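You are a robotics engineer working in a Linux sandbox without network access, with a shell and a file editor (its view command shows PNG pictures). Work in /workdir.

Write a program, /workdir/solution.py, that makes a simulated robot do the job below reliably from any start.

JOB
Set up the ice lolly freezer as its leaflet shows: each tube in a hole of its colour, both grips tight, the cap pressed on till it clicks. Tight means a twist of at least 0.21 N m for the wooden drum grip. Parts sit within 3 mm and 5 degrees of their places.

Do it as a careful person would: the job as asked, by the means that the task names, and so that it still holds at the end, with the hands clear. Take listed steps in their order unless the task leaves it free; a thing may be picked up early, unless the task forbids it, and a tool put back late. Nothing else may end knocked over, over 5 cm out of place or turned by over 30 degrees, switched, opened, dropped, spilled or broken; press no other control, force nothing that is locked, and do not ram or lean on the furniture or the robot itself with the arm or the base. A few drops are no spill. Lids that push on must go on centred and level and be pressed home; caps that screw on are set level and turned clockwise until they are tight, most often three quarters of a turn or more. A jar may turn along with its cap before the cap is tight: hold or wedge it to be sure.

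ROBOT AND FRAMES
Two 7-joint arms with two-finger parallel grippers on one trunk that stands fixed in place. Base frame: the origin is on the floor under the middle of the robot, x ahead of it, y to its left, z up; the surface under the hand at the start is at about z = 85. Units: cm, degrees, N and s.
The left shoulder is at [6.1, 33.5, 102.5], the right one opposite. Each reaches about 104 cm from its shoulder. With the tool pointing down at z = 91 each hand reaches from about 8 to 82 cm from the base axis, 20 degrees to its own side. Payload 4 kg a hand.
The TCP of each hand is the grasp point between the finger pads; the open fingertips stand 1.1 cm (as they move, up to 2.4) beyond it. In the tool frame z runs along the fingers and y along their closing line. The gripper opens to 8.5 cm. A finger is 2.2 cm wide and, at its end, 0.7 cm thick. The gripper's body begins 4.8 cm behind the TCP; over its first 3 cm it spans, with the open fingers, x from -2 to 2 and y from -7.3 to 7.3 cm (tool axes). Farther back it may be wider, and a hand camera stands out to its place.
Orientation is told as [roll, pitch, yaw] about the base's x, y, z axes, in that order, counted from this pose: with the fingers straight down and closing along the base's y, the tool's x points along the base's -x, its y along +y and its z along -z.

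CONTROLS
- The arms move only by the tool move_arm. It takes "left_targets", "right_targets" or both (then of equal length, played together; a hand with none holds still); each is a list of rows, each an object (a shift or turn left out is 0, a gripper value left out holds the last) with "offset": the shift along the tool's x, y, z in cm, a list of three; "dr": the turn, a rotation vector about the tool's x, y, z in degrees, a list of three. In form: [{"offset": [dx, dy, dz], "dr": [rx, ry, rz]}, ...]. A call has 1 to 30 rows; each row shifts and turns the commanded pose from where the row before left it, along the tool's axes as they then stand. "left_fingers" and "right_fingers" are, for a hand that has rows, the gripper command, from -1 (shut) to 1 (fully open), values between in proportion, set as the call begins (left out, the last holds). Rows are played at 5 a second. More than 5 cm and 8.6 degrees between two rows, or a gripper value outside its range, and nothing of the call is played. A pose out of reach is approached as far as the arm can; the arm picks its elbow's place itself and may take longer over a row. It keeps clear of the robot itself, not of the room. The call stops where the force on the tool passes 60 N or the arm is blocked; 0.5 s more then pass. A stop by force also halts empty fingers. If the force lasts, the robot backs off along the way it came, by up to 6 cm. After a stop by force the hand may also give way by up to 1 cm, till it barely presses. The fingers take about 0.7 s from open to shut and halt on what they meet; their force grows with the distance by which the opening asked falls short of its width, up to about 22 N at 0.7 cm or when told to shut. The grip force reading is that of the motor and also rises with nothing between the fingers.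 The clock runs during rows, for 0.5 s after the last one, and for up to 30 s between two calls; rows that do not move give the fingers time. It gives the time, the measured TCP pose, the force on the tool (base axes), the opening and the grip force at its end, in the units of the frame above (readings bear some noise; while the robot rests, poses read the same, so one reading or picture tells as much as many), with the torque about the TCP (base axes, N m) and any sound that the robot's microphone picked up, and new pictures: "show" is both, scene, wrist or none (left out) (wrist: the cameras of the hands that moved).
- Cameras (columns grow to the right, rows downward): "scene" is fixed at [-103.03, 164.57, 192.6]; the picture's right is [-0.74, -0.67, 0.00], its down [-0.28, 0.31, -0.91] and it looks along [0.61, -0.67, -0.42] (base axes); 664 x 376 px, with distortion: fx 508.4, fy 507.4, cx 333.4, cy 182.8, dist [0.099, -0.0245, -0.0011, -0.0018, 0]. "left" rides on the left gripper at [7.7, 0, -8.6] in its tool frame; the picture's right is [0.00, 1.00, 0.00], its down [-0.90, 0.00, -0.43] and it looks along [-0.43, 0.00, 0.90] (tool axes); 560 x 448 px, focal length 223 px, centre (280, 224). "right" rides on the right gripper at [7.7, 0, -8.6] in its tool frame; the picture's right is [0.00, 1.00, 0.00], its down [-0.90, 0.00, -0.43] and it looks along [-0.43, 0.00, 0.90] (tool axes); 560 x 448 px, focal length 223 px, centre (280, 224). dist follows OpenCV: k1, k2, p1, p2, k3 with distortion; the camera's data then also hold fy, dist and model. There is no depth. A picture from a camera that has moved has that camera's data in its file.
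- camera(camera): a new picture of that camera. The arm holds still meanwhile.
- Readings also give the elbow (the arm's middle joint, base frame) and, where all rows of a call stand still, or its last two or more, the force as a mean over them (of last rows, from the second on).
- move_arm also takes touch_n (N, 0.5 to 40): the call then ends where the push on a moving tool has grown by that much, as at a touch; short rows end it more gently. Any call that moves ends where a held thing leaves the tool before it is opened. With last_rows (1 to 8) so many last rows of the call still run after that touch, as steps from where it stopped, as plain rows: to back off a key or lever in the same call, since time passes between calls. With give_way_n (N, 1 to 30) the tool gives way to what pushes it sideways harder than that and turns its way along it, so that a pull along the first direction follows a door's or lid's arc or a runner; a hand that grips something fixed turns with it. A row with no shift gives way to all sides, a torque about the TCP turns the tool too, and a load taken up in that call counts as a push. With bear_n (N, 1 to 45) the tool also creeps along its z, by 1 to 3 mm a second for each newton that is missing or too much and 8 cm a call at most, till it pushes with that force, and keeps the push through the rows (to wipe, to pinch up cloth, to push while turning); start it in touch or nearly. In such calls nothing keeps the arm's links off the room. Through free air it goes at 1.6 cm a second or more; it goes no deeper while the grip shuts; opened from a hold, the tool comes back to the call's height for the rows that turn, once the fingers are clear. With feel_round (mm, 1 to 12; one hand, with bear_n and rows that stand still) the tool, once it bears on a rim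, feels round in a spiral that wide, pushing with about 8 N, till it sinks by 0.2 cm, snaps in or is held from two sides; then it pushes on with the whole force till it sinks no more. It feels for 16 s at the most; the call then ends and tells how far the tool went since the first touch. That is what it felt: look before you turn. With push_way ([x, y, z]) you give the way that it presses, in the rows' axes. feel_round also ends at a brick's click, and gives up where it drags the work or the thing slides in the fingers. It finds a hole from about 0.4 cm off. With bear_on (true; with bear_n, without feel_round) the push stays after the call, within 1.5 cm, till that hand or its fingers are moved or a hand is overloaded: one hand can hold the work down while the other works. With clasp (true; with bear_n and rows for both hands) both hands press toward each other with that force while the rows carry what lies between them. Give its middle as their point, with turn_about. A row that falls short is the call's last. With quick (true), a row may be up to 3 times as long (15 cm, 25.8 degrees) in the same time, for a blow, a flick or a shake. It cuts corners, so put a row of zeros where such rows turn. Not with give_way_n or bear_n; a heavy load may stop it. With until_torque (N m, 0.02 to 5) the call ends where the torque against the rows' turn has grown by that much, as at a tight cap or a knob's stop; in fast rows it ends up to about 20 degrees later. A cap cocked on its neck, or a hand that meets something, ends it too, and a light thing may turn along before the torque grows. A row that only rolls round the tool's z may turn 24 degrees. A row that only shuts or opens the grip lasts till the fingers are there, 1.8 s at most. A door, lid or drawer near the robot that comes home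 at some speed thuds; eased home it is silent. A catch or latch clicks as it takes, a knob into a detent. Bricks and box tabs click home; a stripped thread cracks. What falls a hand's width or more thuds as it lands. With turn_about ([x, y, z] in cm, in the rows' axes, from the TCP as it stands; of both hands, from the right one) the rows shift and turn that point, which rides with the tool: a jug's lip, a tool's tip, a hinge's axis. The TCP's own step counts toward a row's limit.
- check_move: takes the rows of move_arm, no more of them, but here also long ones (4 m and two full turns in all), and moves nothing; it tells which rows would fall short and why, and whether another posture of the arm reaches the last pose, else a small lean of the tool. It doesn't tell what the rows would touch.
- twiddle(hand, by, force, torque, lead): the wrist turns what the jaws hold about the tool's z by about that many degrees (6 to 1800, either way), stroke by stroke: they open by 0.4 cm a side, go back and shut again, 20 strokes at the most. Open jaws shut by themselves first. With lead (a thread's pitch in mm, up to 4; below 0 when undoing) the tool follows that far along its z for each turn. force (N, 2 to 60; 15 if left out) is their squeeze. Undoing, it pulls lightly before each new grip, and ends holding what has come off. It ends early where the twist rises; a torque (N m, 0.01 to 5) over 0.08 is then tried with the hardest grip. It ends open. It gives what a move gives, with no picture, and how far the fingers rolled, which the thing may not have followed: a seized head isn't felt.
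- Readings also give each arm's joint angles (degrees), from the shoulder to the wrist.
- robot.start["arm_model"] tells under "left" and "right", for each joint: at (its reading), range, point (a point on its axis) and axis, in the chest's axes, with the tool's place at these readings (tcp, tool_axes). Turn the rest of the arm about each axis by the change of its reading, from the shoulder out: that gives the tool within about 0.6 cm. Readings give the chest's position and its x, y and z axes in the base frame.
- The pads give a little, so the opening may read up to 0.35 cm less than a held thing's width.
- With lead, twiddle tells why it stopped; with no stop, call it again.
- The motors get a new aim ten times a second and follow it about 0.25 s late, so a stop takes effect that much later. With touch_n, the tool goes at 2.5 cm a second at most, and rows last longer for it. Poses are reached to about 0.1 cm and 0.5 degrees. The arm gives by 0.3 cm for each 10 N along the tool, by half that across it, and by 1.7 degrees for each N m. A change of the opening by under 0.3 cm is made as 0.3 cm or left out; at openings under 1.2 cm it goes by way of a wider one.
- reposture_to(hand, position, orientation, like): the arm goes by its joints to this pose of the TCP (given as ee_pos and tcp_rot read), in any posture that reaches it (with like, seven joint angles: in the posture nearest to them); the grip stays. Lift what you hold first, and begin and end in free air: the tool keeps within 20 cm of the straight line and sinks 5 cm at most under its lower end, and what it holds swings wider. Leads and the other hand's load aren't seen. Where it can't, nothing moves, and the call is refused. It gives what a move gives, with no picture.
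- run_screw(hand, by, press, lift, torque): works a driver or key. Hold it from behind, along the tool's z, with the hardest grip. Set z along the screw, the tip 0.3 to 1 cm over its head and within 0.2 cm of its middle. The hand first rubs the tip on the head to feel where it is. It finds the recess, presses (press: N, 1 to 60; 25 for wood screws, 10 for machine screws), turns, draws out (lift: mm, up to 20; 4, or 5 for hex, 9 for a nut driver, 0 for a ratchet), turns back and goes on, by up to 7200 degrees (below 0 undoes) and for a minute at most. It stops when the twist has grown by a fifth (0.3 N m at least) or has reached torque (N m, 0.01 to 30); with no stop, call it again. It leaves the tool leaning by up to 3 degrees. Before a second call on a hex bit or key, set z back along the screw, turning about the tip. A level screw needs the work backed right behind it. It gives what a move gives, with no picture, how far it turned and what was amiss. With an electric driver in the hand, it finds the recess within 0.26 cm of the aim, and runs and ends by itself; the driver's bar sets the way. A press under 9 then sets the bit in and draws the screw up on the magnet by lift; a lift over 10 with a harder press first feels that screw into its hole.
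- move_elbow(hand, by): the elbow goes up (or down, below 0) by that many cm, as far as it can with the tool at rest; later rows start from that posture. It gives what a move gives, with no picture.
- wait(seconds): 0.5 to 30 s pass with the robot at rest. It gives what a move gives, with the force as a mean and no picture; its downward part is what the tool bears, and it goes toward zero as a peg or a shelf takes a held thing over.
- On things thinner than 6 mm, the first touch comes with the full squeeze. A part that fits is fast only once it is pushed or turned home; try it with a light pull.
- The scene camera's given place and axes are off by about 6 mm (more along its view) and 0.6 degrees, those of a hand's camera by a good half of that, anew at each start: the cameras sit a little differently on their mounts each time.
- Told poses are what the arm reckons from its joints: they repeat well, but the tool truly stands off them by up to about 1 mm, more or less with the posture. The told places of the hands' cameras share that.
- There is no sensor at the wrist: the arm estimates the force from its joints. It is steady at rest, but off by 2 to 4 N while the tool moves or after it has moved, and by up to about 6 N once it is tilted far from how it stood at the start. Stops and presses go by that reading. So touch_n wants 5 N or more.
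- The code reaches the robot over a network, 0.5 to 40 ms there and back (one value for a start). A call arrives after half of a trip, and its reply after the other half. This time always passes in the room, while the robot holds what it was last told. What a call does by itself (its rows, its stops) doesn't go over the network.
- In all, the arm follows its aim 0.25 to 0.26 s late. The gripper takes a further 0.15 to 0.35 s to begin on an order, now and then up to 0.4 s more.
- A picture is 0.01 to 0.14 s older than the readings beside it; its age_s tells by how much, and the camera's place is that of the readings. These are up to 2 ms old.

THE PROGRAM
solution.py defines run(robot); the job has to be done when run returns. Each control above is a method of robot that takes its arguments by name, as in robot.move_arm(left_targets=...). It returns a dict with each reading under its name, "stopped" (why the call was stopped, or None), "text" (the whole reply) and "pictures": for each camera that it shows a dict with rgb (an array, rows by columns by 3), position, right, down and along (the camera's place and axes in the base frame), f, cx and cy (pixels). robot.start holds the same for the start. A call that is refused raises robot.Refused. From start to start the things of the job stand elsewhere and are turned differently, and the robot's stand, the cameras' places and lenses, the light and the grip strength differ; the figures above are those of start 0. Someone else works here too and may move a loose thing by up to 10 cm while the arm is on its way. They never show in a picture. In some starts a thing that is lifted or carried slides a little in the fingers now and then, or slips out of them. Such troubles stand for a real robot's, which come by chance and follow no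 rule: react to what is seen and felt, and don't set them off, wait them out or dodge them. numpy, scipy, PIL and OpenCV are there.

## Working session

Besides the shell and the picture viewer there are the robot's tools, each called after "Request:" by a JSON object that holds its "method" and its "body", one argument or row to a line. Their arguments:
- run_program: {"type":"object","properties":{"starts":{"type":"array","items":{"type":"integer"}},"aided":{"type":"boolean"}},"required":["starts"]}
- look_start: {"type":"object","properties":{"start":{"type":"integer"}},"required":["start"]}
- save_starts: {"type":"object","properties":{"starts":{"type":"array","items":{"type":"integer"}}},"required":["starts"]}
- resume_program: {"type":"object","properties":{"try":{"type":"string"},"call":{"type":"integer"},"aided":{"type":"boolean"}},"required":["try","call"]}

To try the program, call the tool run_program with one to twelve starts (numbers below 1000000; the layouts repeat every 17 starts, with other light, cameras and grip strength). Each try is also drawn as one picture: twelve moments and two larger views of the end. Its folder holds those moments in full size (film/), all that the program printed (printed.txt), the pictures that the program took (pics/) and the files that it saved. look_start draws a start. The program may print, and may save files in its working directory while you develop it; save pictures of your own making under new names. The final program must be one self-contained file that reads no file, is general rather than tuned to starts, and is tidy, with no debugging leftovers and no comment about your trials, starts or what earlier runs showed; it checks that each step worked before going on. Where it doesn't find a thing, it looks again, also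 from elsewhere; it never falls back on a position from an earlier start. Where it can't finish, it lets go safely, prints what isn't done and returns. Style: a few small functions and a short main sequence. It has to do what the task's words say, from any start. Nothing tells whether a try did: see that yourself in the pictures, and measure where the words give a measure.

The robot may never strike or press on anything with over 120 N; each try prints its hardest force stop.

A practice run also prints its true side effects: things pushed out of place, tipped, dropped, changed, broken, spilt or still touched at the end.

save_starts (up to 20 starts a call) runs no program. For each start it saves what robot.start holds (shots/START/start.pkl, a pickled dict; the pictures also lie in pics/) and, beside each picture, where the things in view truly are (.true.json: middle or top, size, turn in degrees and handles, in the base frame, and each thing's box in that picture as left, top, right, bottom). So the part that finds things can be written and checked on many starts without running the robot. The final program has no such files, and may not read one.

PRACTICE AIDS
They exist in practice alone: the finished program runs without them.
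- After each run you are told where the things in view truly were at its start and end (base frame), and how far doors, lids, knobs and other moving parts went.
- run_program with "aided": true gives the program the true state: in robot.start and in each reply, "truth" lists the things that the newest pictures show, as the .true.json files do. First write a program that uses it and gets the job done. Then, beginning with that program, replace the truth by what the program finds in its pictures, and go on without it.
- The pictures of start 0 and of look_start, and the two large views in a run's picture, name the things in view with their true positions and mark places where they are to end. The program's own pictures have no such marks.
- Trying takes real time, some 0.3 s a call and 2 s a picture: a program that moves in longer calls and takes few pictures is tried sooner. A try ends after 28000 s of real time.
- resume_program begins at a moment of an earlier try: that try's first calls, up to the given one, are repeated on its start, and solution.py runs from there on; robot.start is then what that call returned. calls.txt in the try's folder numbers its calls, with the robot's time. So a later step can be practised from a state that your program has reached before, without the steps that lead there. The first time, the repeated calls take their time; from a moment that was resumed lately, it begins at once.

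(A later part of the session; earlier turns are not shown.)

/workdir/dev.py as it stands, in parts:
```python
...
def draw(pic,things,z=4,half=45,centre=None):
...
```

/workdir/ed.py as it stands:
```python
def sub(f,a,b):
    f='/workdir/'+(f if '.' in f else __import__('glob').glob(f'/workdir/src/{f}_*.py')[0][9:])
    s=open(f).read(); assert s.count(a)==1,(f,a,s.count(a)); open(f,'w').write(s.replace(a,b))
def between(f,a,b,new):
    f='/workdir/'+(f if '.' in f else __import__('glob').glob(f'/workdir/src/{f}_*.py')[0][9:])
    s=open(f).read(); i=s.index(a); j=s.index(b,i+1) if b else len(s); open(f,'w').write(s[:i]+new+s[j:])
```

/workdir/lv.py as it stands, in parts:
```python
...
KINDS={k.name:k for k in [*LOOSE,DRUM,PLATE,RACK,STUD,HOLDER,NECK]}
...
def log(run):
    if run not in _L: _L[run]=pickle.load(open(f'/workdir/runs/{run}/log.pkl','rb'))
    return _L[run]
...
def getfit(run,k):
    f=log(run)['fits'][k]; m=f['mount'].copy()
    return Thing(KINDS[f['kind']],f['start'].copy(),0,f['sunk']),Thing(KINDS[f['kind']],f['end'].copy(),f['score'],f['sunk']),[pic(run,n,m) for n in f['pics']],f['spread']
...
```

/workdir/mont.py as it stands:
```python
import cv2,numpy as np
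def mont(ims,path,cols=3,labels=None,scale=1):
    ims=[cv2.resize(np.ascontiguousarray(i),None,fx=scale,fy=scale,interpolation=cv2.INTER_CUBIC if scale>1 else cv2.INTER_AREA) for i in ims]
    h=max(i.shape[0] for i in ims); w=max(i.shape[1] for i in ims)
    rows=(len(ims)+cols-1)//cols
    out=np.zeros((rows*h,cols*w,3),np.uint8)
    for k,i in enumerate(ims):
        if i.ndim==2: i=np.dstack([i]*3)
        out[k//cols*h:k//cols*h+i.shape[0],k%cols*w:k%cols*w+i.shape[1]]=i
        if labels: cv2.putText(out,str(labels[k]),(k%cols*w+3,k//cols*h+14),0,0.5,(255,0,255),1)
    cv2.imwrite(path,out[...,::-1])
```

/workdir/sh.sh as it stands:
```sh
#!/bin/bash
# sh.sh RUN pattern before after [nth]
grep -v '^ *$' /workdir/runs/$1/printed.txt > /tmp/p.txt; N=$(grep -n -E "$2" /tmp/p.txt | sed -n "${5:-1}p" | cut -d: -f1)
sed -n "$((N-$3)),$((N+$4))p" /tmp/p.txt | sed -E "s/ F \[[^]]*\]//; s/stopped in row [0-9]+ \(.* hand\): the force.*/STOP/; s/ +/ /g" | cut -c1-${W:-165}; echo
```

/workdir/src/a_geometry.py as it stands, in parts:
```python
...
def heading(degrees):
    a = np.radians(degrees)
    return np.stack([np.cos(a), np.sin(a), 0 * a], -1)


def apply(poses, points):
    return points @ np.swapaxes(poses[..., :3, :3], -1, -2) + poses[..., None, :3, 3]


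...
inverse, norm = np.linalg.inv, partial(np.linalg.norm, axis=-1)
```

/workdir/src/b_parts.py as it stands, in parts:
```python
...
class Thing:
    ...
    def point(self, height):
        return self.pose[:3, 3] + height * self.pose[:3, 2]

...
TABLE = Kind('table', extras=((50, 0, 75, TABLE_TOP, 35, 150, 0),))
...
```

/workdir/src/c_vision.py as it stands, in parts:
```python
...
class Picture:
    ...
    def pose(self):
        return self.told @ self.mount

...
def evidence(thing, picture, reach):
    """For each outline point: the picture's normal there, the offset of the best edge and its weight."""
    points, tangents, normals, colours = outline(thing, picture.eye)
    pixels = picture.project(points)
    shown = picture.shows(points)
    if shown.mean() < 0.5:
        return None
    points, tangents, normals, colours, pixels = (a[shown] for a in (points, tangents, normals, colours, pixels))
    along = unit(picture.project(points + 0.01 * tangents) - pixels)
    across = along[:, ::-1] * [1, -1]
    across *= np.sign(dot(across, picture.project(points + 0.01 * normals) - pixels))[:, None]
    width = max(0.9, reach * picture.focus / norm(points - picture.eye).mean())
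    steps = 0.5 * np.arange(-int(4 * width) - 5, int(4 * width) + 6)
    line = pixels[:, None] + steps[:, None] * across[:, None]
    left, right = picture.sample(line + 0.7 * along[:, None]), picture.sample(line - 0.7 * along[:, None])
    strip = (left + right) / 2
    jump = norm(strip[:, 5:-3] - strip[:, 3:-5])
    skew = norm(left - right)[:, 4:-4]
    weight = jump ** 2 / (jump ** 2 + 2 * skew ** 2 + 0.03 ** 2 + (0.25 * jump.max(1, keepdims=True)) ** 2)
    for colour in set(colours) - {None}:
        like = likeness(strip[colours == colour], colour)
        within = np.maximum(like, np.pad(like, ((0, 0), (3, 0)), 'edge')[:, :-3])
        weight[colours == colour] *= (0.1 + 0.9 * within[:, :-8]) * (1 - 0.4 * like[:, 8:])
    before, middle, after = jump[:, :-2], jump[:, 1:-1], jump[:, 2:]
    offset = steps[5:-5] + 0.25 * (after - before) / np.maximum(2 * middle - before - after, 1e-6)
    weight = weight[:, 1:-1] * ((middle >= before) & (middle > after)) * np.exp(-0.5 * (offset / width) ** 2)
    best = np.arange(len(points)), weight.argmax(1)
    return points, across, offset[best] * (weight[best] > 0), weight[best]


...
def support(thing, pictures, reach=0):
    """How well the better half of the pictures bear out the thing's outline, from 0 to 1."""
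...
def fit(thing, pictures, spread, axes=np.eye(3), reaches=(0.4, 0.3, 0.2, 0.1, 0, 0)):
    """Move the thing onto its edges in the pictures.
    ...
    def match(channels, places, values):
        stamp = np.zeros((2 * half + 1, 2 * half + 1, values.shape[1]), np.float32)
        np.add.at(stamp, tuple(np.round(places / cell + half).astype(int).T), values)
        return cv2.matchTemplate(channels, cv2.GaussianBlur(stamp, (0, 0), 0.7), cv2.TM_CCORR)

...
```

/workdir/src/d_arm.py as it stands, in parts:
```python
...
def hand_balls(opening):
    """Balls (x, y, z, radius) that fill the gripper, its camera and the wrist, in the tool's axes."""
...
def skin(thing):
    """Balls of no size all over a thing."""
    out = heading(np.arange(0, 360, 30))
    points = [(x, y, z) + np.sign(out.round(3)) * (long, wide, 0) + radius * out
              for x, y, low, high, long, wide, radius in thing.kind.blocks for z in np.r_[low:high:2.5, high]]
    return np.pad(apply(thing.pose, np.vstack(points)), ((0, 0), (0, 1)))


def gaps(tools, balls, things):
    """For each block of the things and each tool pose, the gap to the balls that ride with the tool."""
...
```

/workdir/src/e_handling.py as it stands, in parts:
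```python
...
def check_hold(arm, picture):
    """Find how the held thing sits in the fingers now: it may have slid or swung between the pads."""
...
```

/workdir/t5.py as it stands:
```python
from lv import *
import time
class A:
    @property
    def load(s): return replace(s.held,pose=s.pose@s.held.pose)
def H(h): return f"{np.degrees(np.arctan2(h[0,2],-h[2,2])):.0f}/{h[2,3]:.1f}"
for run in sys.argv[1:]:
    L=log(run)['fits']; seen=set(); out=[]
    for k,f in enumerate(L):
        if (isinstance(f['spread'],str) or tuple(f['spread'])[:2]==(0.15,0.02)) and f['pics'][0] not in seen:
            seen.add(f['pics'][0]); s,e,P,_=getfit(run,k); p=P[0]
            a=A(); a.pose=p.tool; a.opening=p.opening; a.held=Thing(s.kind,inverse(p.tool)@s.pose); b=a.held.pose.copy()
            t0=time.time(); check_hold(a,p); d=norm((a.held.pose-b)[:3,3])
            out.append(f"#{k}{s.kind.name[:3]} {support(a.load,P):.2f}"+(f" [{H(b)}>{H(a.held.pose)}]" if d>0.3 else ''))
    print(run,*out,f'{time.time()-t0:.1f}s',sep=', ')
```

```bash
cd /workdir; for s in 36 41; do echo == $s; grep -n "seated\|Trouble\|STEP" runs/018_start$s/printed.txt | sed -n 1,200p | cut -c1-150 | awk 'NR>18' | head -70; done
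```

```text
== 36
397:[865] STEP 11 set_tube True in 42
422:[903] seated -> True (0.0s)
424:[903] STEP 12 set_tube True in 38
449:[937] seated -> True (0.0s)
451:[937] STEP 13 set_tube True in 34
478:[977] seated -> True (0.0s)
480:[977] STEP 14 set_tube True in 40
506:[1014] seated -> True (0.0s)
508:[1014] STEP 15 set_tube True in 37
548:[1085] seated -> True (0.0s)
550:[1085] STEP 16 set_tube True in 70
561:Trouble: the green tube is not where it was
568:[1119] seated -> True (0.0s)
570:[1119] STEP 17 set_tube True in 34
598:[1154] seated -> True (0.0s)
600:[1154] STEP 18 set_tube True in 35
624:[1186] seated -> True (0.0s)
626:[1186] STEP 19 set_tube True in 32
653:[1227] seated -> True (0.0s)
655:[1227] STEP 20 set_tube True in 42
681:[1262] seated -> True (0.0s)
683:[1262] STEP 21 set_tube True in 35
721:[1321] seated -> True (0.0s)
723:[1321] STEP 22 set_cup True in 59
== 41
375:[815] STEP 11 set_tube True in 42
402:[851] seated -> True (0.0s)
404:[851] STEP 12 set_tube True in 36
416:Trouble: the red tube has left the fingers
423:[883] seated -> True (0.0s)
425:[883] STEP 13 set_tube True in 32
451:[918] seated -> True (0.0s)
453:[918] STEP 14 set_tube True in 34
481:[956] seated -> True (0.0s)
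483:[956] STEP 15 set_tube True in 38
508:[990] seated -> True (0.0s)
510:[990] STEP 16 set_tube True in 34
550:[1055] seated -> True (0.0s)
552:[1055] STEP 17 set_tube True in 65
579:[1090] seated -> True (0.0s)
581:[1090] STEP 18 set_tube True in 35
607:[1123] seated -> False (0.0s)
613:[1140] seated -> False (0.0s)
614:Trouble: the orange tube is not in its place
674:[1262] seated -> True (0.0s)
676:[1262] STEP 19 set_tube True in 172
688:Trouble: the fingers met something on the way to the orange tube
696:[1303] seated -> True (0.0s)
698:[1303] STEP 20 set_tube True in 41
740:[1374] seated -> True (0.0s)
742:[1374] STEP 21 set_tube True in 71
780:[1431] seated -> True (0.0s)
782:[1431] STEP 22 set_cup True in 57
```

```bash
cd /workdir; export OMP_NUM_THREADS=1; python - <<'E'
from ed import *
sub('c',"""    if shown.mean() < 0.5:
        return None""","""    if shown.sum() <= len(points) / 2:
        return None""")
E
cat dev.py | head -30; python t5.py 016_start0 016_start4 018_start36
```

```text
import glob,pickle,numpy as np,cv2
from mont import mont
SRC=''.join(open(f).read() for f in sorted(glob.glob('/workdir/src/*.py')))
exec(compile(SRC,'solution','exec'))
def sv(n):
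    return pickle.load(open(f'/workdir/sv/{n}.pkl','rb'))
def draw(pic,things,z=4,half=45,centre=None):
    m=pic.project(things[0].point(things[0].kind.length/2 if things[0].kind.profile else 0) if centre is None else centre).round()
    M=np.array([[z,0,z*(half-m[0])],[0,z,z*(half-m[1])]],float)
    im=cv2.warpAffine(np.clip(pic.rgb*255,0,255).astype(np.uint8),M,(int(2*half*z),)*2,flags=cv2.INTER_CUBIC)
    for t in things:
        for q in pic.project(outline(t,pic.eye)[0])@M[:,:2].T+M[:,2]:
            if np.all(abs(q)<5000): cv2.circle(im,tuple(q.round().astype(int).tolist()),1 if z>2.5 else 0,(0,255,255),-1)
    return im
016_start0, #10pla 0.80, #25gri 0.43, #34gri 0.47, #39gri 0.59, #46bas 0.41, #55cap 0.70, #62red 0.57, #69red 0.58, #76red 0.59, #83red 0.63, #90gre 0.62, #97gre 0.56, #104gre 0.52, #111gre 0.63, #118ora 0.58, #125ora 0.54, #132ora 0.60, #139ora 0.64, #144ora 0.54, #155cup 0.61 [0/7.4>44/5.7], #163cup 0.49 [9/7.4>41/6.6], #171cup 0.62 [20/7.8>40/7.3], #179cup 0.46 [20/7.7>26/8.6], 0.2s
016_start4, #10pla 0.74, #25gri 0.63, #30gri 0.46, #39gri 0.36, #44gri 0.53, #51bas 0.37, #60cap 0.56, #67red 0.59, #74red 0.62, #81red 0.62, #88red 0.64, #95gre 0.59, #102gre 0.56, #109gre 0.56, #116gre 0.57 [-90/1.4>-89/1.7], #121gre 0.50 [-0/11.5>-53/8.4], #125gre 0.55 [-0/11.5>-56/8.0], #129gre 0.52 [-0/11.5>-58/7.6], #133gre 0.13, 0.4s
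018_start36, #10pla 0.77, #23gri 0.57, #26gri 0.35, #33gri 0.53, #36gri 0.28, #41bas 0.39, #48cap 0.67, #53red 0.54, #58red 0.56, #63red 0.62, #68red 0.64, #73gre 0.53, #78gre 0.57, #83gre 0.61, #86gre 0.51 [0/11.4>-2/11.3], #94ora 0.50, #99ora 0.52, #104ora 0.55, #109ora 0.53, #118cup 0.42, 0.3s
```

```bash
cd /workdir; export OMP_NUM_THREADS=1; cat > t7.py <<'E'
from lv import *
for run in sys.argv[1:]:
    L=log(run)['fits']; out=[]
    for k,f in enumerate(L):
        if not isinstance(f['spread'],str) and tuple(f['spread'])[:3]==(0.3,0.3,0.3):
            s,e,P,sp=getfit(run,k); kind=s.kind
            due=replace(s,kind=replace(kind,colour=None) if kind.lines else kind)
            seen=fit(due,P,sp); d=seen.middle-due.middle
            out.append(f"#{k}{kind.name[:3]} "+'/'.join(f'{support(seen,[p])*100:.0f}' for p in P)+(f' d{d.round(1)}' if norm(d)>0.25 else ''))
    print(run,*out,sep=', ')
E
python t7.py 018_start35 018_start36 018_start38 018_start40 018_start41 018_start42 018_start43 018_start44
```

```text
018_start35, #11pla 85/84, #25gri 56/69, #35gri 59/64, #39bas 54/55, #46cap 86/86 d[ 0.   0.  -0.3], #51red 60/83 d[ 0.3 -0.   0.1], #56red 71/87, #61red 73/87, #66red 69/87, #71gre 88/92 d[-0.   0.1 -0.2], #76gre 66/86 d[0.  0.3 0.2], #81gre 67/89, #86gre 72/89, #91ora 85/81, #96ora 91/82 d[-0.  -0.1 -0.3], #101ora 86/84, #109ora 90/86 d[ 0.  -0.  -0.3], #118cup 36/24, #119cup 47/54/52 d[-0.1  0.2 -0.9], #127cup 63/66
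018_start36, #11pla 78/77, #28gri 47/50, #38gri 44/53, #43bas 53/59, #50cap 81/79 d[ 0.  -0.  -0.3], #55red 57/87, #60red 61/84 d[ 0.  -0.2  0.2], #65red 87/91, #70red 93/90, #75gre 77/85, #80gre 67/86, #88gre 63/85, #91gre 90/87/84, #96ora 89/87, #101ora 87/89 d[-0.   0.1 -0.3], #106ora 75/92, #111ora 90/90, #120cup 36/56
018_start38, #11pla 79/76, #28gri 59/63, #38gri 62/61, #43bas 60/58, #50cap 75/79 d[ 0.1 -0.  -0.3], #55red 59/87 d[-0.   0.2  0.2], #60red 67/89 d[-0.1 -0.2  0.2], #65red 92/93, #70red 90/90, #75gre 87/90, #80gre 72/90, #85gre 65/89 d[0.3 0.1 0.2], #93gre 88/90, #98ora 89/89, #103ora 87/90, #108ora 78/87, #113ora 92/85 d[ 0.   0.1 -0.4], #122cup 23/57 d[ 0.2  0.2 -0.1]
018_start40, #11pla 86/87
018_start41, #11pla 73/72, #25gri 41/48, #35gri 52/52, #40bas 56/59, #47cap 75/80 d[ 0.  -0.  -0.4], #52red 64/83, #57red 64/82, #62red 81/82, #65red 71/85/66, #70gre 85/84, #75gre 71/81 d[ 0.1  0.  -0.3], #80gre 85/84 d[ 0.1 -0.1 -0.3], #88gre 73/81, #93ora 87/81 d[-0.  -0.  -0.3], #98ora 86/84 d[-0.1  0.1 -0.5], #99ora 87/90/88 d[-0.  -0.1 -0.6], #104ora 88/84, #107ora 87/82/88, #115ora 78/86 d[ 0.1  0.  -0.3], #124cup 31/48 d[ 0.2  0.1 -0.2]
018_start42, #11pla 74/71
018_start43, #11pla 73/76, #23gri 4/6/4, #33gri 47/50, #38gri 4/6/6, #41gri 4/5/5, #46gri 4/5/6, #49gri 5/6/6, #54gri 4/6/5, #59gri 3/6/5
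018_start44, #11pla 69/68, #28gri 49/48, #38gri 56/50, #43bas 58/54 d[-0.   0.2  0.2], #50cap 81/84 d[ 0.1  0.  -0.3], #55red 70/86, #60red 66/85, #65red 82/83, #73red 84/85, #78gre 82/82, #83gre 63/82, #88gre 44/82 d[0.2 0.1 0.2], #93gre 68/91, #98ora 84/83, #103ora 86/86, #108ora 88/83, #113ora 91/90, #122cup 38/58
```

```bash
cd /workdir; ./sh.sh 018_start36 "green tube is not where" 12 8; ls runs/018_start36; ./sh.sh 018_start41 "met something" 12 3
```

```text
[1085] install -> green tube [30.37 18.26 95.79] ax[ 0. -0. 1.] s0.74 (3.2s)
[1085] STEP 16 set_tube True in 70
[1085] install ======== green tube
[1085] plan -> right green tube [ 16.82 -30.58 86.49] ax[-0.83 -0.55 0. ] s0.55 lean -120.0 foot [ 4.76 0. -0.92] spin 0 (0.9s)
[1088] l move_a 12 [ 35.12 56. 119.99] w 3.46 q [-17 9 27 69 -4 103 43]
[1089] r move_e 0 [ 34.92 -55.93 119.95] w 3.27 q [-18 8 26 70 -4 102 43]
[1092] r move_a 13 [ 22.8 -26.57 98.84] w 3.27 q [ 24 11 -4 115 4 85 5]
[1093] r move_a 1 {'right_fingers': -0.22352941176470587} [ 22.85 -26.59 98.86] w 3.27 q [ 24 11 -3 115 4 85 5]
[1094] fit#89 green tube [ 16.95 -30.43 86.25] ax[-0.83 -0.55 -0.01] s0.44 moved [ 0.13 0.15 -0.24] [ 0.4 -0.7 -0.2] pics [108]
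[1095] r move_a 5 [ 19.32 -28.86 91.2 ] w 3.27 q [ 23 14 -3 129 5 66 4]
[1096] fit#90 green tube [ 16.81 -30.5 86.07] ax[-0.83 -0.55 -0.01] s0.26 moved [-0.13 -0.07 -0.18] [-0.2 0.2 -0.1] pics [108, 109]
[1098] r move_a 5 [ 23.01 -26.43 98.8 ] w 3.27 q [ 23 10 -4 115 4 84 5]
Trouble: the green tube is not where it was
[1102] r move_a 13 [ 35.13 -55.97 119.94] w 3.27 q [-20 9 24 69 -4 103 43]
[1102] l move_e 0 [ 35.15 55.92 120. ] w 3.46 q [-17 9 27 69 -4 103 43]
[1106] l move_a 16 [ 22.62 7.93 114.67] w 3.46 q [ 38 -2 -18 90 0 92 -55]
[1111] l move_a 15 [ 32.34 0.32 114.6 ] w 3.46 q [ 47 15 -6 71 2 95 -157]
[1118] l move_a 30 [ 34.23 14.55 114.66] w 3.46 q [ 12 4 -23 84 1 92 85]
[1119] fit#91 green tube [30.33 7.94 95.89] ax[ 0. -0. 1.] s0.89 moved [-0.01 0.03 0.12] [-0. -0. 0.] pics [110, 111, 112]
[1119] seated -> True (0.0s)
[1119] install -> green tube [30.34 7.91 95.77] ax[ 0. -0. 1.] s0.89 (1.5s)

calls.txt
film
film.png
log.pkl
pics
printed.txt
solution.py
steps.pkl
[1262] STEP 19 set_tube True in 172
[1262] install ======== orange tube
[1262] plan -> left orange tube [36.58 -1.53 91.3 ] ax[0. 0. 1.] s0.53 lean 0.0 foot [-0. 0. 11.4] spin 105 (0.6s)
[1268] r move_a 25 [ 34.9 -55.93 120.11] w 3.37 q [-14 8 32 70 -5 103 44]
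[1273] l move_a 18 [ 36.61 -1.45 113.78] w 8.51 q [ 38 21 -18 64 6 95 43]
[1275] l move_a 2 [ 36.6 -1.58 109.77] w 8.51 q [ 37 21 -18 72 6 88 42]
[1276] l move_a 1 {'left_fingers': -0.17647058823529416} [ 36.6 -1.59 109.77] w 3.47 q [ 37 21 -18 72 6 88 42]
[1277] fit#105 orange tube [36.67 -1.48 91.23] ax[0. 0. 1.] s0.46 moved [ 0.09 0.05 -0.07] [0. 0. 1.1] pics [140]
[1278] l move_a 5 [ 36.66 -1.4 101.1 ] w 3.47 q [ 36 24 -18 84 7 73 41]
[1279] fit#106 orange tube [36.65 -1.46 91.19] ax[0. 0. 1.] s0.49 moved [-0.02 0.03 -0.04] [ 0. 0. -3.3] pics [140, 141]
[1282] l move_a 8 {'touch_n': 8} [36.71 -1.56 97.55] w 3.47 q [ 36 26 -18 88 9 68 42] STOP
[1284] l move_a 7 [ 36.64 -1.32 109.76] w 3.47 q [ 36 22 -19 72 7 88 44]
Trouble: the fingers met something on the way to the orange tube
[1287] l move_a 14 [ 20.74 20.05 118.61] w 3.47 q [ 25 -16 -9 93 -3 102 -35]
[1288] l move_a 2 [ 20.79 20.03 114.54] w 3.47 q [ 25 -16 -10 101 -3 95 -35]
[1293] l move_a 16 [ 32.41 13.19 114.65] w 3.47 q [ 14 3 -24 85 1 92 -158]
```

```bash
cd /workdir; export OMP_NUM_THREADS=1; python lv.py z=2 half=110 018_start36 89 90:1 018_start41 106:0 106:1; grep -v '^ *$' runs/018_start41/printed.txt | sed -n '686,689p' | cut -c1-330; tail -5 runs/018_start41/calls.txt
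```

```text
[1282]     l move_a 8 {'touch_n': 8} [36.71 -1.56 97.55] F [ 0.6 -3.3  0.1] w 3.47 q [ 36  26 -18  88   9  68  42] stopped in row 8 (left hand): the force on the tool changed by as much as was asked; the commanded pose now lies on the row's line, as far along as the tool got
[1284]     l move_a 7  [ 36.64  -1.32 109.76] F [ 0.9 -1.3  0.1] w 3.47 q [ 36  22 -19  72   7  88  44]
Trouble: the fingers met something on the way to the orange tube
[1287]     l move_a 14  [ 20.74  20.05 118.61] F [ 1.4 -0.3 -0.2] w 3.47 q [ 25 -16  -9  93  -3 102 -35]
785 1430.1 s move_arm
786 1430.8 s move_arm
787 1430.8 s camera
788 1431.8 s move_arm
789 1436.7 s move_arm
```

View /workdir/v/a.png

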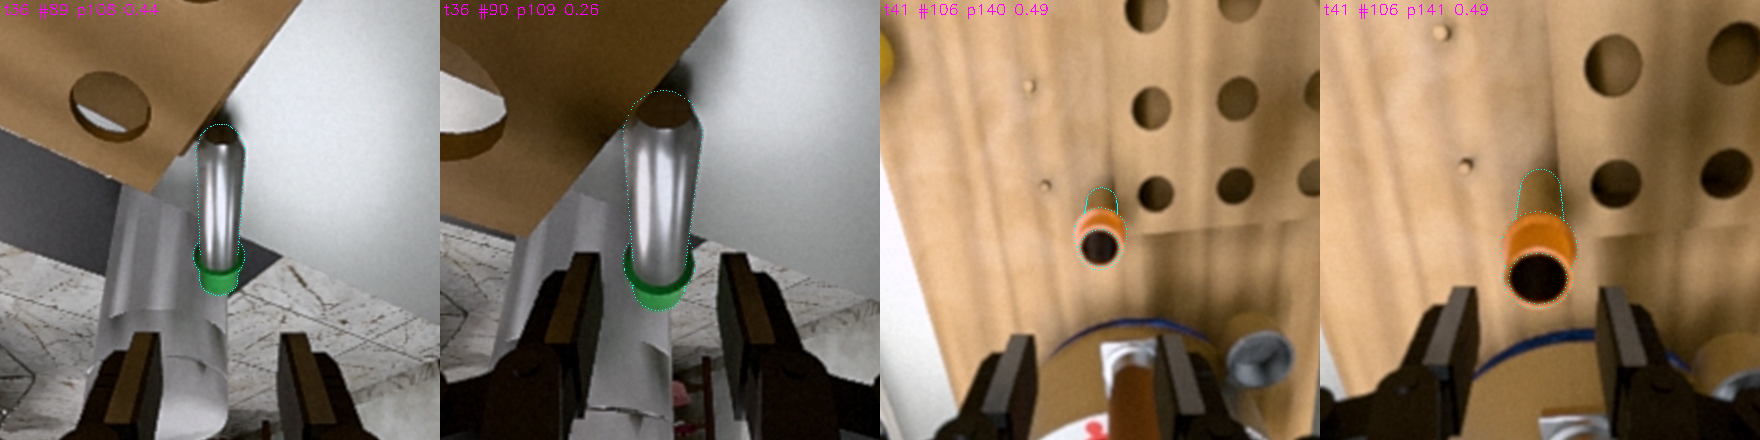

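```bash
cd /workdir; export OMP_NUM_THREADS=1; cat > t8.py <<'E'
from lv import *
np.set_printoptions(precision=2,suppress=True,linewidth=200)
KINDS['table']=TABLE
def near(run,step,picn,tcp,opening):
    st=pickle.load(open(f'runs/{run}/steps.pkl','rb'))[step]
    T=log(run)['pics'][picn]['tool'].copy(); T[:3,3]=tcp
    print(run,'tool axes',T[:3,:3].T.round(2).tolist())
    for k,p,s,u in st['things']:
        t=Thing(KINDS[k],p)
        if k=='table': continue
        g=gaps(T,hand_balls(opening),[t])
        if g.min()<2.5:
            P=apply(inverse(T),skin(t)[:,:3]); B=hand_balls(opening)
            d=(norm(P[:,None]-B[:,:3])-B[:,3]); i,j=np.unravel_index(d.argmin(),d.shape)
            print('  ',k,t.middle,'gap',g.min().round(2),'point',P[i],'ball',B[j], 'top', apply(inverse(T),t.point(t.kind.length)[None]))
near('018_start41',19,141,[36.71,-1.56,97.55],3.47)
E
python t8.py; ./sh.sh 018_start43 "met something" 6 2
```

```text
018_start41 tool axes [[-0.1, -1.0, -0.0], [-1.0, 0.1, 0.0], [-0.0, 0.0, -1.0]]
   grip [ 35.54   4.99 103.08] gap 2.12 point [-5.13  1.73 -9.31] ball [  0.    0.  -12.    3.9] top [[-6.41  1.84 -9.48]]
   orange tube [36.58 -1.53 91.3 ] gap 0.4 point [-0.34  1.28  0.76] ball [-0.5   2.33  1.14  0.62] top [[-0.02  0.13  0.75]]
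[652] r move_a 1 {'right_fingers': -0.12188235294117644} [ 48.65 -0.32 101.19] w 3.8 q [ 20 46 -24 50 0 98 77]
[653] fit#36 grip [43.05 2.15 87.19] ax[-0.42 0.91 -0.02] s0.33 moved [-0.2 -0.05 -0.09] [-0.1 -0. -3.3] pics [69]
[654] r move_a 5 [45.65 0.21 92.95] w 3.8 q [ 19 45 -24 68 0 81 74]
[656] fit#37 grip [43.02 2.11 87.1 ] ax[-0.41 0.91 -0.03] s0.35 moved [-0.03 -0.05 -0.09] [-0. -0. -0.1] pics [69, 70]
[658] r move_a 9 {'touch_n': 8} [44.49 0.59 89.87] w 3.8 q [ 20 46 -24 72 0 75 74] STOP
[660] r move_a 7 [ 48.48 -0.74 101.19] w 3.8 q [ 19 45 -24 52 0 96 74]
Trouble: the fingers met something on the way to the grip
[662] r move_e 0 [ 48.45 -0.72 101.14] w 3.8 q [ 24 44 -13 53 -7 97 78]
[666] r move_a 19 [ 35.14 -56.34 119.62] w 3.8 q [-23 9 21 69 -4 103 43]
```

```bash
cd /workdir; grep -v '^ *$' runs/018_start43/printed.txt | grep -B2 "met something" | grep touch | cut -c1-140; echo; for r in runs/01[5-8]*; do grep -v '^ *$' $r/printed.txt | grep -B2 "met something" | grep touch | cut -c1-140 | sed "s|^|$r |"; done | grep -v start43; echo; grep -h "touch_n': 8" runs/018*/printed.txt | wc -l
```

```text
[658]     r move_a 9 {'touch_n': 8} [44.49  0.59 89.87] F [-1.2 -1.3  2.6] w 3.8 q [ 20  46 -24  72   0  75  74] stopped in row 9 (right han

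runs/018_start41 [1282]     l move_a 8 {'touch_n': 8} [36.71 -1.56 97.55] F [ 0.6 -3.3  0.1] w 3.47 q [ 36  26 -18  88   9  68  42] stopped in row 8 (left ha

123
```

```bash
cd /workdir; ./sh.sh 018_start40 "fell short" 14 3; ./sh.sh 018_start42 "fell short" 14 3; grep -n "reposture" -r bak/*/d_arm.py | head; ls bak
```

```text
[132] l move_a 10 {'touch_n': 6} [ 40.48 8.04 101.83] w 4.99 q [ 44 18 12 91 -4 72 -32]
[133] l move_a 1 {'touch_n': 6} [ 40.46 8.05 101.59] w 4.99 q [ 44 18 12 91 -4 72 -32]
[135] l move_a 8 {'touch_n': 6} [ 40.46 8.04 101.19] w 4.99 q [ 44 18 12 92 -4 71 -32] STOP
[135] lower -> short 0.15 aside [-0. -0.01] (0.0s)
[136] l move_a 1 {'left_fingers': 0.43294117647058816} [ 40.46 8.04 101.19] w 6.15 q [ 44 18 12 92 -4 71 -32]
[137] l move_a 2 [ 40.44 8.01 105.23] w 6.15 q [ 44 16 12 86 -3 78 -33]
[139] l move_a 2 [ 40.48 8.06 108.08] w 6.15 q [ 44 16 12 82 -3 83 -33]
[140] fit#11 plate [40.51 7.98 99.65] ax[-0. 0. 1.] s0.85 moved [ 0.01 -0.02 0.11] [-0.1 -0.2 0.1] pics [20, 21]
[140] seated -> True (0.0s)
[140] install -> plate [40.51 7.98 99.65] ax[-0. 0. 1.] s0.85 (0.8s)
[140] STEP 1 set_plate True in 51
[143] l move_a 15 [ 35.1 56.04 119.98] w 6.15 q [-14 9 32 70 -5 103 44]
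[144] r move_e 0 [ 34.99 -56.04 120.02] w 8.53 q [100 -11 131 70 8 103 33]
[148] r move_a 18 [ 38.37 -4.36 120.51] w 8.53 q [175 -28 96 63 32 106 -20] right hand out of reach, approached as far as the arm can: row 17 (row 17: joint 1 at its
Trouble: the hand fell short
[150] l move_a 1 {'left_fingers': 1.0} [ 35.18 56.04 119.95] w 8.53 q [-14 9 32 69 -5 103 44]
[150] r move_e 0 [ 38.36 -4.37 120.52] w 8.53 q [175 -28 96 63 32 106 -20]
[154] r move_a 16 [ 34.97 -56.05 120.09] w 8.53 q [ 86 -30 82 70 32 111 6]

[138] l move_a 11 {'touch_n': 6} [ 40.48 7.94 101.79] w 4.99 q [ 26 18 -13 90 4 72 51]
[138] l move_a 1 {'touch_n': 6} [ 40.5 7.92 101.57] w 4.99 q [ 26 18 -13 91 4 71 51]
[141] l move_a 8 {'touch_n': 6} [ 40.49 7.92 101.15] w 4.99 q [ 26 18 -13 91 4 70 51] STOP
[141] lower -> short 0.09 aside [-0. -0.07] (0.0s)
[142] l move_a 1 {'left_fingers': 0.43294117647058816} [ 40.49 7.91 101.17] w 6.16 q [ 26 18 -13 91 4 70 51]
[143] l move_a 3 [ 40.54 7.9 105.12] w 6.11 q [ 26 17 -14 86 4 77 52]
[145] l move_a 2 [ 40.47 8.05 108.15] w 6.11 q [ 26 16 -14 81 3 83 51]
[145] fit#11 plate [40.51 7.99 99.66] ax[ 0. -0. 1.] s0.72 moved [-0. -0.04 0.09] [ 0.1 0.1 -0.4] pics [20, 21]
[145] seated -> True (0.0s)
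[145] install -> plate [40.51 7.99 99.66] ax[ 0. -0. 1.] s0.72 (0.7s)
[145] STEP 1 set_plate True in 58
[150] l move_a 15 [ 34.93 55.93 119.89] w 6.16 q [-22 8 21 70 -3 103 42]
[151] r move_e 0 [ 34.99 -56. 119.95] w 8.53 q [108 -9 142 70 6 102 36]
[155] r move_a 18 [ 38.51 -4.42 120.36] w 8.53 q [176 -31 90 63 37 108 -24] right hand out of reach, approached as far as the arm can: row 17 (row 17: joint 1 at its
Trouble: the hand fell short
[157] l move_a 1 {'left_fingers': 1.0} [ 34.84 55.99 119.88] w 8.53 q [-22 8 21 70 -3 103 42]
[158] r move_e 0 [ 38.5 -4.42 120.36] w 8.53 q [175 -30 93 63 35 107 -22]
[162] r move_a 16 [ 34.95 -56.03 119.94] w 8.53 q [ 86 -30 81 70 32 111 6]

src018
```

```bash
cd /workdir; python - <<'E'
import re,glob
for f in sorted(glob.glob('runs/01[78]*/printed.txt')):
    out=[];prev=0
    last={'l':0,'r':0}
    for l in open(f):
        m=re.match(r'\[(\d+)\]\s+([lr]) (\w+) (\d+).*?\[\s*([-\d.]+)\s+([-\d.]+)\s+([-\d.]+)\s*\] F.* q \[([^\]]*)\]',l)
        if m:
            q=list(map(int,m[8].split())); s=m[2]
            if abs(q[2])>42 and abs(last[s])<=42: out.append(f"{m[1]}{s} {m[3]} ({float(m[5]):.0f},{float(m[6]):.0f},{float(m[7]):.0f}) q{q[:3]}")
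            last[s]=q[2]
    print(f[5:16],len(out),*out[:7],sep='; ')
E
```

```text
017_start34; 10; 20l move_a (22,60,116) q[6, -4, 63]; 96l move_a (43,17,117) q[-15, 20, -59]; 165r move_a (24,17,115) q[97, 32, 43]; 571l twiddl (35,5,106) q[0, 27, -68]; 743l move_a (23,-2,114) q[26, 17, -54]; 1369l move_a (21,58,116) q[12, -10, 58]; 1583l move_a (24,61,115) q[1, 2, 62]
017_start37; 13; 20l move_a (22,60,115) q[18, -5, 73]; 62l move_a (58,47,101) q[17, 45, 49]; 96l move_a (49,23,117) q[-18, 25, -54]; 594l twiddl (41,9,106) q[-5, 26, -61]; 668l move_a (40,72,101) q[-37, 51, 44]; 742l move_a (21,58,115) q[7, -9, 55]; 920l move_a (42,22,110) q[-20, 13, -47]
017_start39; 11; 7r move_a (35,-56,120) q[7, 12, 61]; 18l move_a (22,60,115) q[32, -12, 78]; 94l move_a (42,17,117) q[-23, 31, -86]; 605l twiddl (35,5,106) q[-2, 28, -71]; 1177l move_a (35,56,120) q[1, 11, 52]; 1361l move_a (21,58,115) q[45, -30, 62]; 1598l move_a (24,61,115) q[0, 2, 61]
018_start35; 8; 1l move_a (40,23,114) q[-19, 9, -43]; 98l move_a (45,21,117) q[-14, 18, -46]; 420l twiddl (51,24,106) q[-22, 30, -55]; 437r move_a (46,-3,101) q[66, 41, 47]; 645l move_a (38,22,117) q[-76, 21, -66]; 712l move_a (23,2,110) q[14, 11, -56]; 1187l move_a (42,-12,106) q[36, 44, -45]
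018_start36; 8; 2r move_e (37,-34,113) q[-76, 10, -86]; 20l move_a (22,60,115) q[22, -6, 75]; 68l move_a (49,36,101) q[39, 31, 50]; 103l move_a (42,12,117) q[-11, 30, -77]; 158r move_a (30,5,120) q[26, 25, -59]; 328r move_a (35,-56,120) q[-2, 10, 48]; 617l twiddl (36,-0,106) q[11, 31, -64]
018_start38; 10; 20l move_a (22,60,116) q[-6, -2, 52]; 98l move_a (42,18,117) q[-23, 26, -79]; 239l move_a (26,60,115) q[-12, 3, 46]; 510r move_a (35,-56,120) q[-1, 10, 49]; 596l twiddl (36,5,106) q[-1, 26, -68]; 1004l move_a (35,56,120) q[5, 11, 58]; 1084l move_a (36,19,124) q[-11, 9, -45]
018_start40; 8; 3r move_e (36,-28,120) q[98, -10, 75]; 22l move_a (22,60,115) q[-2, -2, 56]; 102l move_a (47,7,117) q[12, 31, -45]; 164l move_a (24,55,115) q[32, -15, 63]; 220l move_a (22,58,116) q[2, -8, 52]; 277l move_a (24,61,115) q[4, 2, 64]; 334l move_a (27,59,115) q[9, 2, 64]
018_start41; 7; 20l move_a (22,60,115) q[-6, -2, 53]; 59l move_a (45,38,101) q[22, 33, 43]; 98l move_a (43,18,117) q[-22, 26, -76]; 574l twiddl (35,5,106) q[-2, 26, -69]; 994l move_a (35,56,120) q[8, 12, 62]; 1152l move_a (21,58,115) q[10, -10, 58]; 1200r move_a (47,-40,115) q[21, 16, 45]
018_start42; 7; 3r move_e (41,-35,113) q[115, -10, 110]; 23l move_a (22,60,115) q[-15, -2, 44]; 102l move_a (48,7,117) q[12, 33, -48]; 173l move_a (25,55,115) q[8, -8, 50]; 227l move_a (21,58,115) q[37, -23, 65]; 261l move_a (35,56,120) q[-4, 10, 45]; 284l move_a (24,61,115) q[42, -10, 89]
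018_start43; 7; 1l move_a (36,29,122) q[119, -27, 66]; 7r move_a (35,-56,120) q[-2, 10, 47]; 22l move_a (22,60,115) q[35, -14, 77]; 836l move_a (27,59,115) q[-6, 2, 48]; 986l move_a (25,55,115) q[-1, -5, 43]; 1112l move_a (22,57,115) q[-1, -8, 48]; 1386l move_a (40,21,120) q[-16, 11, -46]
018_start44; 10; 1l move_a (43,16,110) q[-7, 18, -45]; 21l move_a (22,60,115) q[-5, -2, 53]; 66l move_a (44,38,101) q[23, 31, 44]; 106l move_a (42,17,117) q[-19, 22, -67]; 176r move_a (24,17,115) q[100, 33, 49]; 251l move_a (26,60,115) q[-14, 3, 43]; 631l twiddl (36,5,106) q[-1, 27, -69]
```

```bash
cd /workdir; python - <<'E'
import re,glob
n=0
for f in sorted(glob.glob('runs/018*/printed.txt')):
    out=[];last={'l':None,'r':None}; L=[]
    for l in open(f):
        m=re.match(r'\[(\d+)\]\s+([lr]) (\w+) (\d+).*?\[\s*([-\d.]+)\s+([-\d.]+)\s+([-\d.]+)\s*\] F.* q \[([^\]]*)\]',l)
        if m:
            q=list(map(int,m[8].split())); s=m[2]
            if m[3]=='move_e' and last[s] and abs(q[2]-last[s][2])>8: out.append(f"{m[1]}{s} {last[s][:3]}>{q[:3]}")
            elif m[3]=='move_e': n+=1
            last[s]=q
    print(f[5:16],len(out),*out[:8],sep='; ')
print(n)
E
python - <<'E'
import pickle,glob
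for n in range(17):
    s=pickle.load(open(f'/workdir/shots/{n}/start.pkl','rb'))
    print(n,[ (list(map(round,s[k+'_ee_pos'])),list(map(round,s[k+'_joint angles']))) for k in('left','right')])
print([j['range'] for j in s['arm_model']['left']['joints']] if 'joints' in s['arm_model']['left'] else s['arm_model']['left'].keys())
E
```

```text
018_start35; 21; 62l [6, 32, 28]>[-2, 30, 14]; 66l [23, 28, 31]>[10, 26, 10]; 76l [-56, 32, -21]>[-48, 31, -7]; 81l [-72, 29, -24]>[-60, 27, -3]; 100l [-16, 20, -49]>[-10, 18, -38]; 168r [104, 32, 36]>[98, 30, 25]; 181r [45, -26, 37]>[21, -20, 27]; 237l [-17, 26, 34]>[-27, 25, 14]
018_start36; 15; 27l [1, 28, 70]>[-16, 21, 34]; 71l [39, 31, 50]>[27, 27, 28]; 107l [-12, 34, -84]>[4, 19, -38]; 161r [26, 25, -59]>[41, 19, -28]; 165r [24, 34, -38]>[28, 32, -26]; 170r [17, 41, -41]>[28, 37, -8]; 180r [90, 31, 35]>[83, 30, 19]; 184r [96, 37, 33]>[92, 36, 22]
018_start38; 11; 27l [-7, 23, 50]>[-13, 21, 40]; 64l [22, 32, 42]>[4, 28, 12]; 103l [-24, 30, -84]>[6, 13, -20]; 161r [22, 40, -33]>[27, 38, -20]; 175r [104, 31, 34]>[96, 30, 19]; 190r [38, -23, 35]>[3, -17, 17]; 245l [-12, 28, 43]>[-16, 26, 34]; 655l [5, 20, -59]>[44, 12, 1]
018_start40; 17; 19l [45, -27, 27]>[9, -21, 11]; 28l [-5, 24, 55]>[-11, 22, 44]; 65l [35, 34, 40]>[18, 31, 10]; 86l [-50, 30, -25]>[-42, 28, -12]; 106l [11, 32, -48]>[25, 27, -14]; 171l [8, 26, 67]>[-22, 18, 13]; 199r [87, -30, 82]>[98, -11, 128]; 206r [175, -41, 88]>[175, -36, 97]
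018_start41; 19; 27l [-7, 23, 51]>[-13, 21, 40]; 62l [22, 33, 43]>[6, 29, 16]; 66l [31, 27, 32]>[21, 25, 16]; 79l [-71, 29, -30]>[-64, 27, -20]; 101l [-23, 30, -82]>[-10, 17, -45]; 154r [28, 32, -31]>[33, 30, -19]; 159r [22, 40, -34]>[26, 38, -22]; 173r [103, 31, 34]>[96, 30, 19]
018_start42; 19; 20l [42, -26, 25]>[-2, -21, 5]; 29l [-13, 22, 40]>[-24, 20, 21]; 70l [44, 29, 30]>[38, 28, 21]; 85l [-52, 31, -29]>[-46, 30, -20]; 105l [10, 34, -53]>[18, 30, -30]; 178l [2, 23, 54]>[-3, 21, 44]; 206r [87, -30, 82]>[96, -12, 123]; 233l [2, 22, 59]>[-3, 19, 49]
018_start43; 33; 8l [119, -27, 66]>[102, -12, 75]; 20l [69, -34, 32]>[27, -23, 19]; 30l [105, -29, 113]>[129, -20, 162]; 58l [169, -21, 121]>[175, -18, 132]; 68l [144, -36, 150]>[149, -35, 160]; 72l [152, -32, 146]>[159, -30, 158]; 76l [102, -25, 138]>[109, -23, 149]; 84l [98, -48, 112]>[116, -36, 159]
018_start44; 16; 8l [-7, 18, -45]>[3, 16, -29]; 29l [-7, 23, 52]>[-12, 21, 41]; 69l [23, 31, 44]>[8, 28, 18]; 74l [33, 26, 33]>[23, 24, 17]; 87l [-70, 27, -26]>[-61, 25, -13]; 110l [-22, 25, -73]>[3, 13, -26]; 168r [26, 38, -22]>[35, 36, 3]; 179r [100, 33, 49]>[86, 29, 18]
291
0 [([44, 12, 112], [11, 18, -25, 72, 8, 91, 145]), ([35, -15, 120], [32, 4, 0, 74, 0, 102, 148])]
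1 [([40, 23, 114], [-42, 23, -87, 82, 23, 97, 138]), ([42, -18, 113], [-4, 14, -36, 78, 8, 91, 150])]
2 [([36, 12, 120], [25, 8, -12, 70, 2, 102, 144]), ([37, -34, 113], [103, -26, 71, 93, 24, 95, 149])]
3 [([40, 23, 112], [-8, 6, -26, 87, 3, 87, 162]), ([44, -12, 112], [9, 19, -30, 72, 9, 91, 143])]
4 [([43, 16, 110], [2, 15, -30, 81, 8, 86, 148]), ([41, -21, 114], [-22, 13, -54, 79, 11, 93, 150])]
5 [([35, 13, 116], [30, 6, -4, 79, 0, 95, 146]), ([42, -19, 110], [-18, 16, -52, 85, 12, 85, 146])]
6 [([37, 6, 114], [41, 13, 1, 74, 0, 93, 140]), ([37, -28, 115], [116, -29, 67, 89, 27, 102, 134])]
7 [([35, 14, 117], [33, 4, 0, 80, 0, 96, 147]), ([35, -15, 118], [32, 4, -1, 77, 0, 98, 147])]
8 [([45, 9, 112], [18, 21, -22, 68, 8, 92, 142]), ([36, -29, 120], [95, -12, 70, 81, 12, 103, 157])]
9 [([33, 32, 120], [35, -7, 28, 83, 3, 103, 174]), ([37, -7, 115], [38, 12, -2, 73, 0, 94, 140])]
10 [([42, 19, 113], [-10, 14, -41, 80, 9, 90, 149]), ([40, -23, 116], [-36, 13, -68, 79, 12, 95, 150])]
11 [([32, 20, 122], [97, -9, 59, 79, 8, 105, 144]), ([35, -14, 117], [32, 4, -1, 79, 0, 97, 147])]
12 [([36, 29, 120], [105, -18, 70, 81, 18, 105, 149]), ([36, -11, 117], [36, 8, 0, 76, 0, 96, 144])]
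13 [([36, 9, 119], [33, 11, -7, 68, 1, 101, 141]), ([38, -26, 113], [122, -29, 72, 90, 28, 98, 133])]
14 [([43, 15, 114], [6, 16, -28, 73, 7, 93, 148]), ([43, -18, 116], [-2, 14, -34, 73, 8, 96, 150])]
15 [([39, 24, 116], [-5, 6, -23, 80, 2, 95, 162]), ([37, -8, 115], [35, 11, -5, 74, 1, 95, 140])]
16 [([36, 29, 117], [-69, 19, -103, 85, 19, 99, 149]), ([37, -3, 110], [44, 17, 1, 77, 0, 86, 136])]
dict_keys(['at', 'range', 'point', 'axis', 'slides', 'tcp', 'tool_axes'])
```

```bash
cd /workdir; export OMP_NUM_THREADS=1; cat > t9.py <<'E'
from lv import *
rng=np.random.default_rng(0); R={}
for run in sys.argv[1:]:
    L=log(run)['fits']
    for k,f in enumerate(L):
        sp=f['spread']
        if not isinstance(sp,str) and tuple(sp)[:3] in((1,1,0.1),(0.15,0.15,0.15)):
            s,e,P,sp=getfit(run,k); seen=fit(s,P,sp); key=(s.kind.name[-4:],'hand' if sp[0]<1 else 'ly' if s.lying else 'st',len(P))
            a=support(seen,P[-1:]); neg=0
            if len(P)==1 and sp[0]==1:
                m=replace(s,pose=pose(rng.uniform(2,6)*heading(rng.uniform(0,360)))@s.pose); m=fit(m,P,sp); neg=m.score*(norm(m.middle-seen.middle)>0.6)
            R.setdefault(key,[]).append((a,neg,run[-2:]+'#'+str(k)))
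for k in sorted(R):
    v=sorted(R[k]); print(k,len(v),[f'{a:.2f} {n}' for a,_,n in v[:3]],'med %.2f'%v[len(v)//2][0],'neg',[f'{b:.2f}' for b in sorted(b for _,b,_ in v)[-3:]])
E
python t9.py 018_start35 018_start36 018_start38 018_start41 018_start43 018_start44 017_start34 017_start37 017_start39; python - <<'E'
import pickle
s=pickle.load(open('/workdir/shots/0/start.pkl','rb')); print(s['arm_model']['left']['range'])
E
```

```text
('cap', 'st', 1) 8 ['0.68 37#55', '0.69 34#43', '0.71 36#46'] med 0.81 neg ['0.05', '0.05', '0.06']
('cap', 'st', 2) 8 ['0.73 41#44', '0.74 34#44', '0.74 37#56'] med 0.76 neg ['0.00', '0.00', '0.00']
('cup', 'st', 1) 23 ['0.34 34#167', '0.36 37#124', '0.37 37#137'] med 0.47 neg ['0.13', '0.19', '0.22']
('cup', 'st', 2) 23 ['0.45 39#142', '0.48 35#125', '0.54 39#129'] med 0.60 neg ['0.00', '0.00', '0.00']
('grip', 'hand', 1) 14 ['0.34 36#24', '0.36 36#34', '0.37 37#34'] med 0.45 neg ['0.00', '0.00', '0.00']
('grip', 'hand', 2) 14 ['0.34 41#32', '0.34 36#35', '0.35 39#25'] med 0.38 neg ['0.00', '0.00', '0.00']
('grip', 'ly', 1) 19 ['0.39 43#36', '0.40 43#57', '0.41 43#44'] med 0.52 neg ['0.08', '0.21', '0.22']
('grip', 'ly', 2) 19 ['0.34 43#22', '0.34 43#58', '0.35 43#53'] med 0.40 neg ['0.00', '0.00', '0.00']
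('grip', 'st', 1) 3 ['0.43 34#21', '0.51 41#21', '0.56 35#21'] med 0.51 neg ['0.09', '0.13', '0.18']
('grip', 'st', 2) 3 ['0.38 34#22', '0.39 41#22', '0.44 35#22'] med 0.39 neg ['0.00', '0.00', '0.00']
('late', 'st', 1) 9 ['0.69 44#8', '0.69 34#8', '0.72 43#8'] med 0.75 neg ['0.06', '0.06', '0.15']
('late', 'st', 2) 9 ['0.73 34#9', '0.75 44#9', '0.75 43#9'] med 0.79 neg ['0.00', '0.00', '0.00']
('sket', 'ly', 1) 2 ['0.53 35#36', '0.55 37#39'] med 0.55 neg ['0.08', '0.09']
('sket', 'ly', 2) 2 ['0.55 35#37', '0.59 37#40'] med 0.59 neg ['0.00', '0.00']
('sket', 'st', 1) 7 ['0.40 37#48', '0.57 41#36', '0.61 34#36'] med 0.63 neg ['0.09', '0.09', '0.10']
('sket', 'st', 2) 7 ['0.44 37#49', '0.54 34#37', '0.56 41#37'] med 0.58 neg ['0.00', '0.00', '0.00']
('tube', 'hand', 1) 7 ['0.44 35#105', '0.45 41#111', '0.49 41#84'] med 0.52 neg ['0.00', '0.00', '0.00']
('tube', 'hand', 2) 7 ['0.45 41#112', '0.45 41#85', '0.50 34#107'] med 0.54 neg ['0.00', '0.00', '0.00']
('tube', 'ly', 1) 8 ['0.56 44#66', '0.59 36#89', '0.68 41#108'] med 0.70 neg ['0.03', '0.03', '0.05']
('tube', 'ly', 2) 8 ['0.58 36#90', '0.64 44#67', '0.66 41#109'] med 0.69 neg ['0.00', '0.00', '0.00']
('tube', 'st', 1) 89 ['0.42 41#89', '0.44 41#94', '0.44 35#92'] med 0.58 neg ['0.18', '0.24', '0.35']
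('tube', 'st', 2) 89 ['0.43 41#95', '0.44 41#67', '0.44 34#89'] med 0.57 neg ['0.00', '0.00', '0.00']
[[-175.0, 175.0], [-126.0, 126.0], [-175.0, 175.0], [2.0, 145.0], [-175.0, 175.0], [-117.0, 117.0], [-175.0, 175.0]]
```

```bash
cd /workdir; export OMP_NUM_THREADS=1; cat > t10.py <<'E'
from lv import *
class A:
    @property
    def load(s): return replace(s.held,pose=s.pose@s.held.pose)
def H(h): return f"{np.degrees(np.arctan2(h[0,2],-h[2,2])):.0f}/{h[2,3]:.1f}"
ims=[];labs=[]
for a in sys.argv[1:]:
    if '_start' in a: run=a; continue
    s,e,P,_=getfit(run,int(a)); p=P[0]
    a=A(); a.pose=p.tool; a.opening=p.opening; a.held=Thing(s.kind,inverse(p.tool)@s.pose); b=a.held.pose.copy()
    check_hold(a,p); ims.append(draw(p,[a.load],z=2,half=100)); labs.append(f'{H(b)}>{H(a.held.pose)} {support(a.load,P):.2f}')
mont(ims,'/workdir/v/a.png',cols=4,labels=labs)
E
python t10.py 016_start0 155 163 179 018_start36 118
```

```text
(no output)
```

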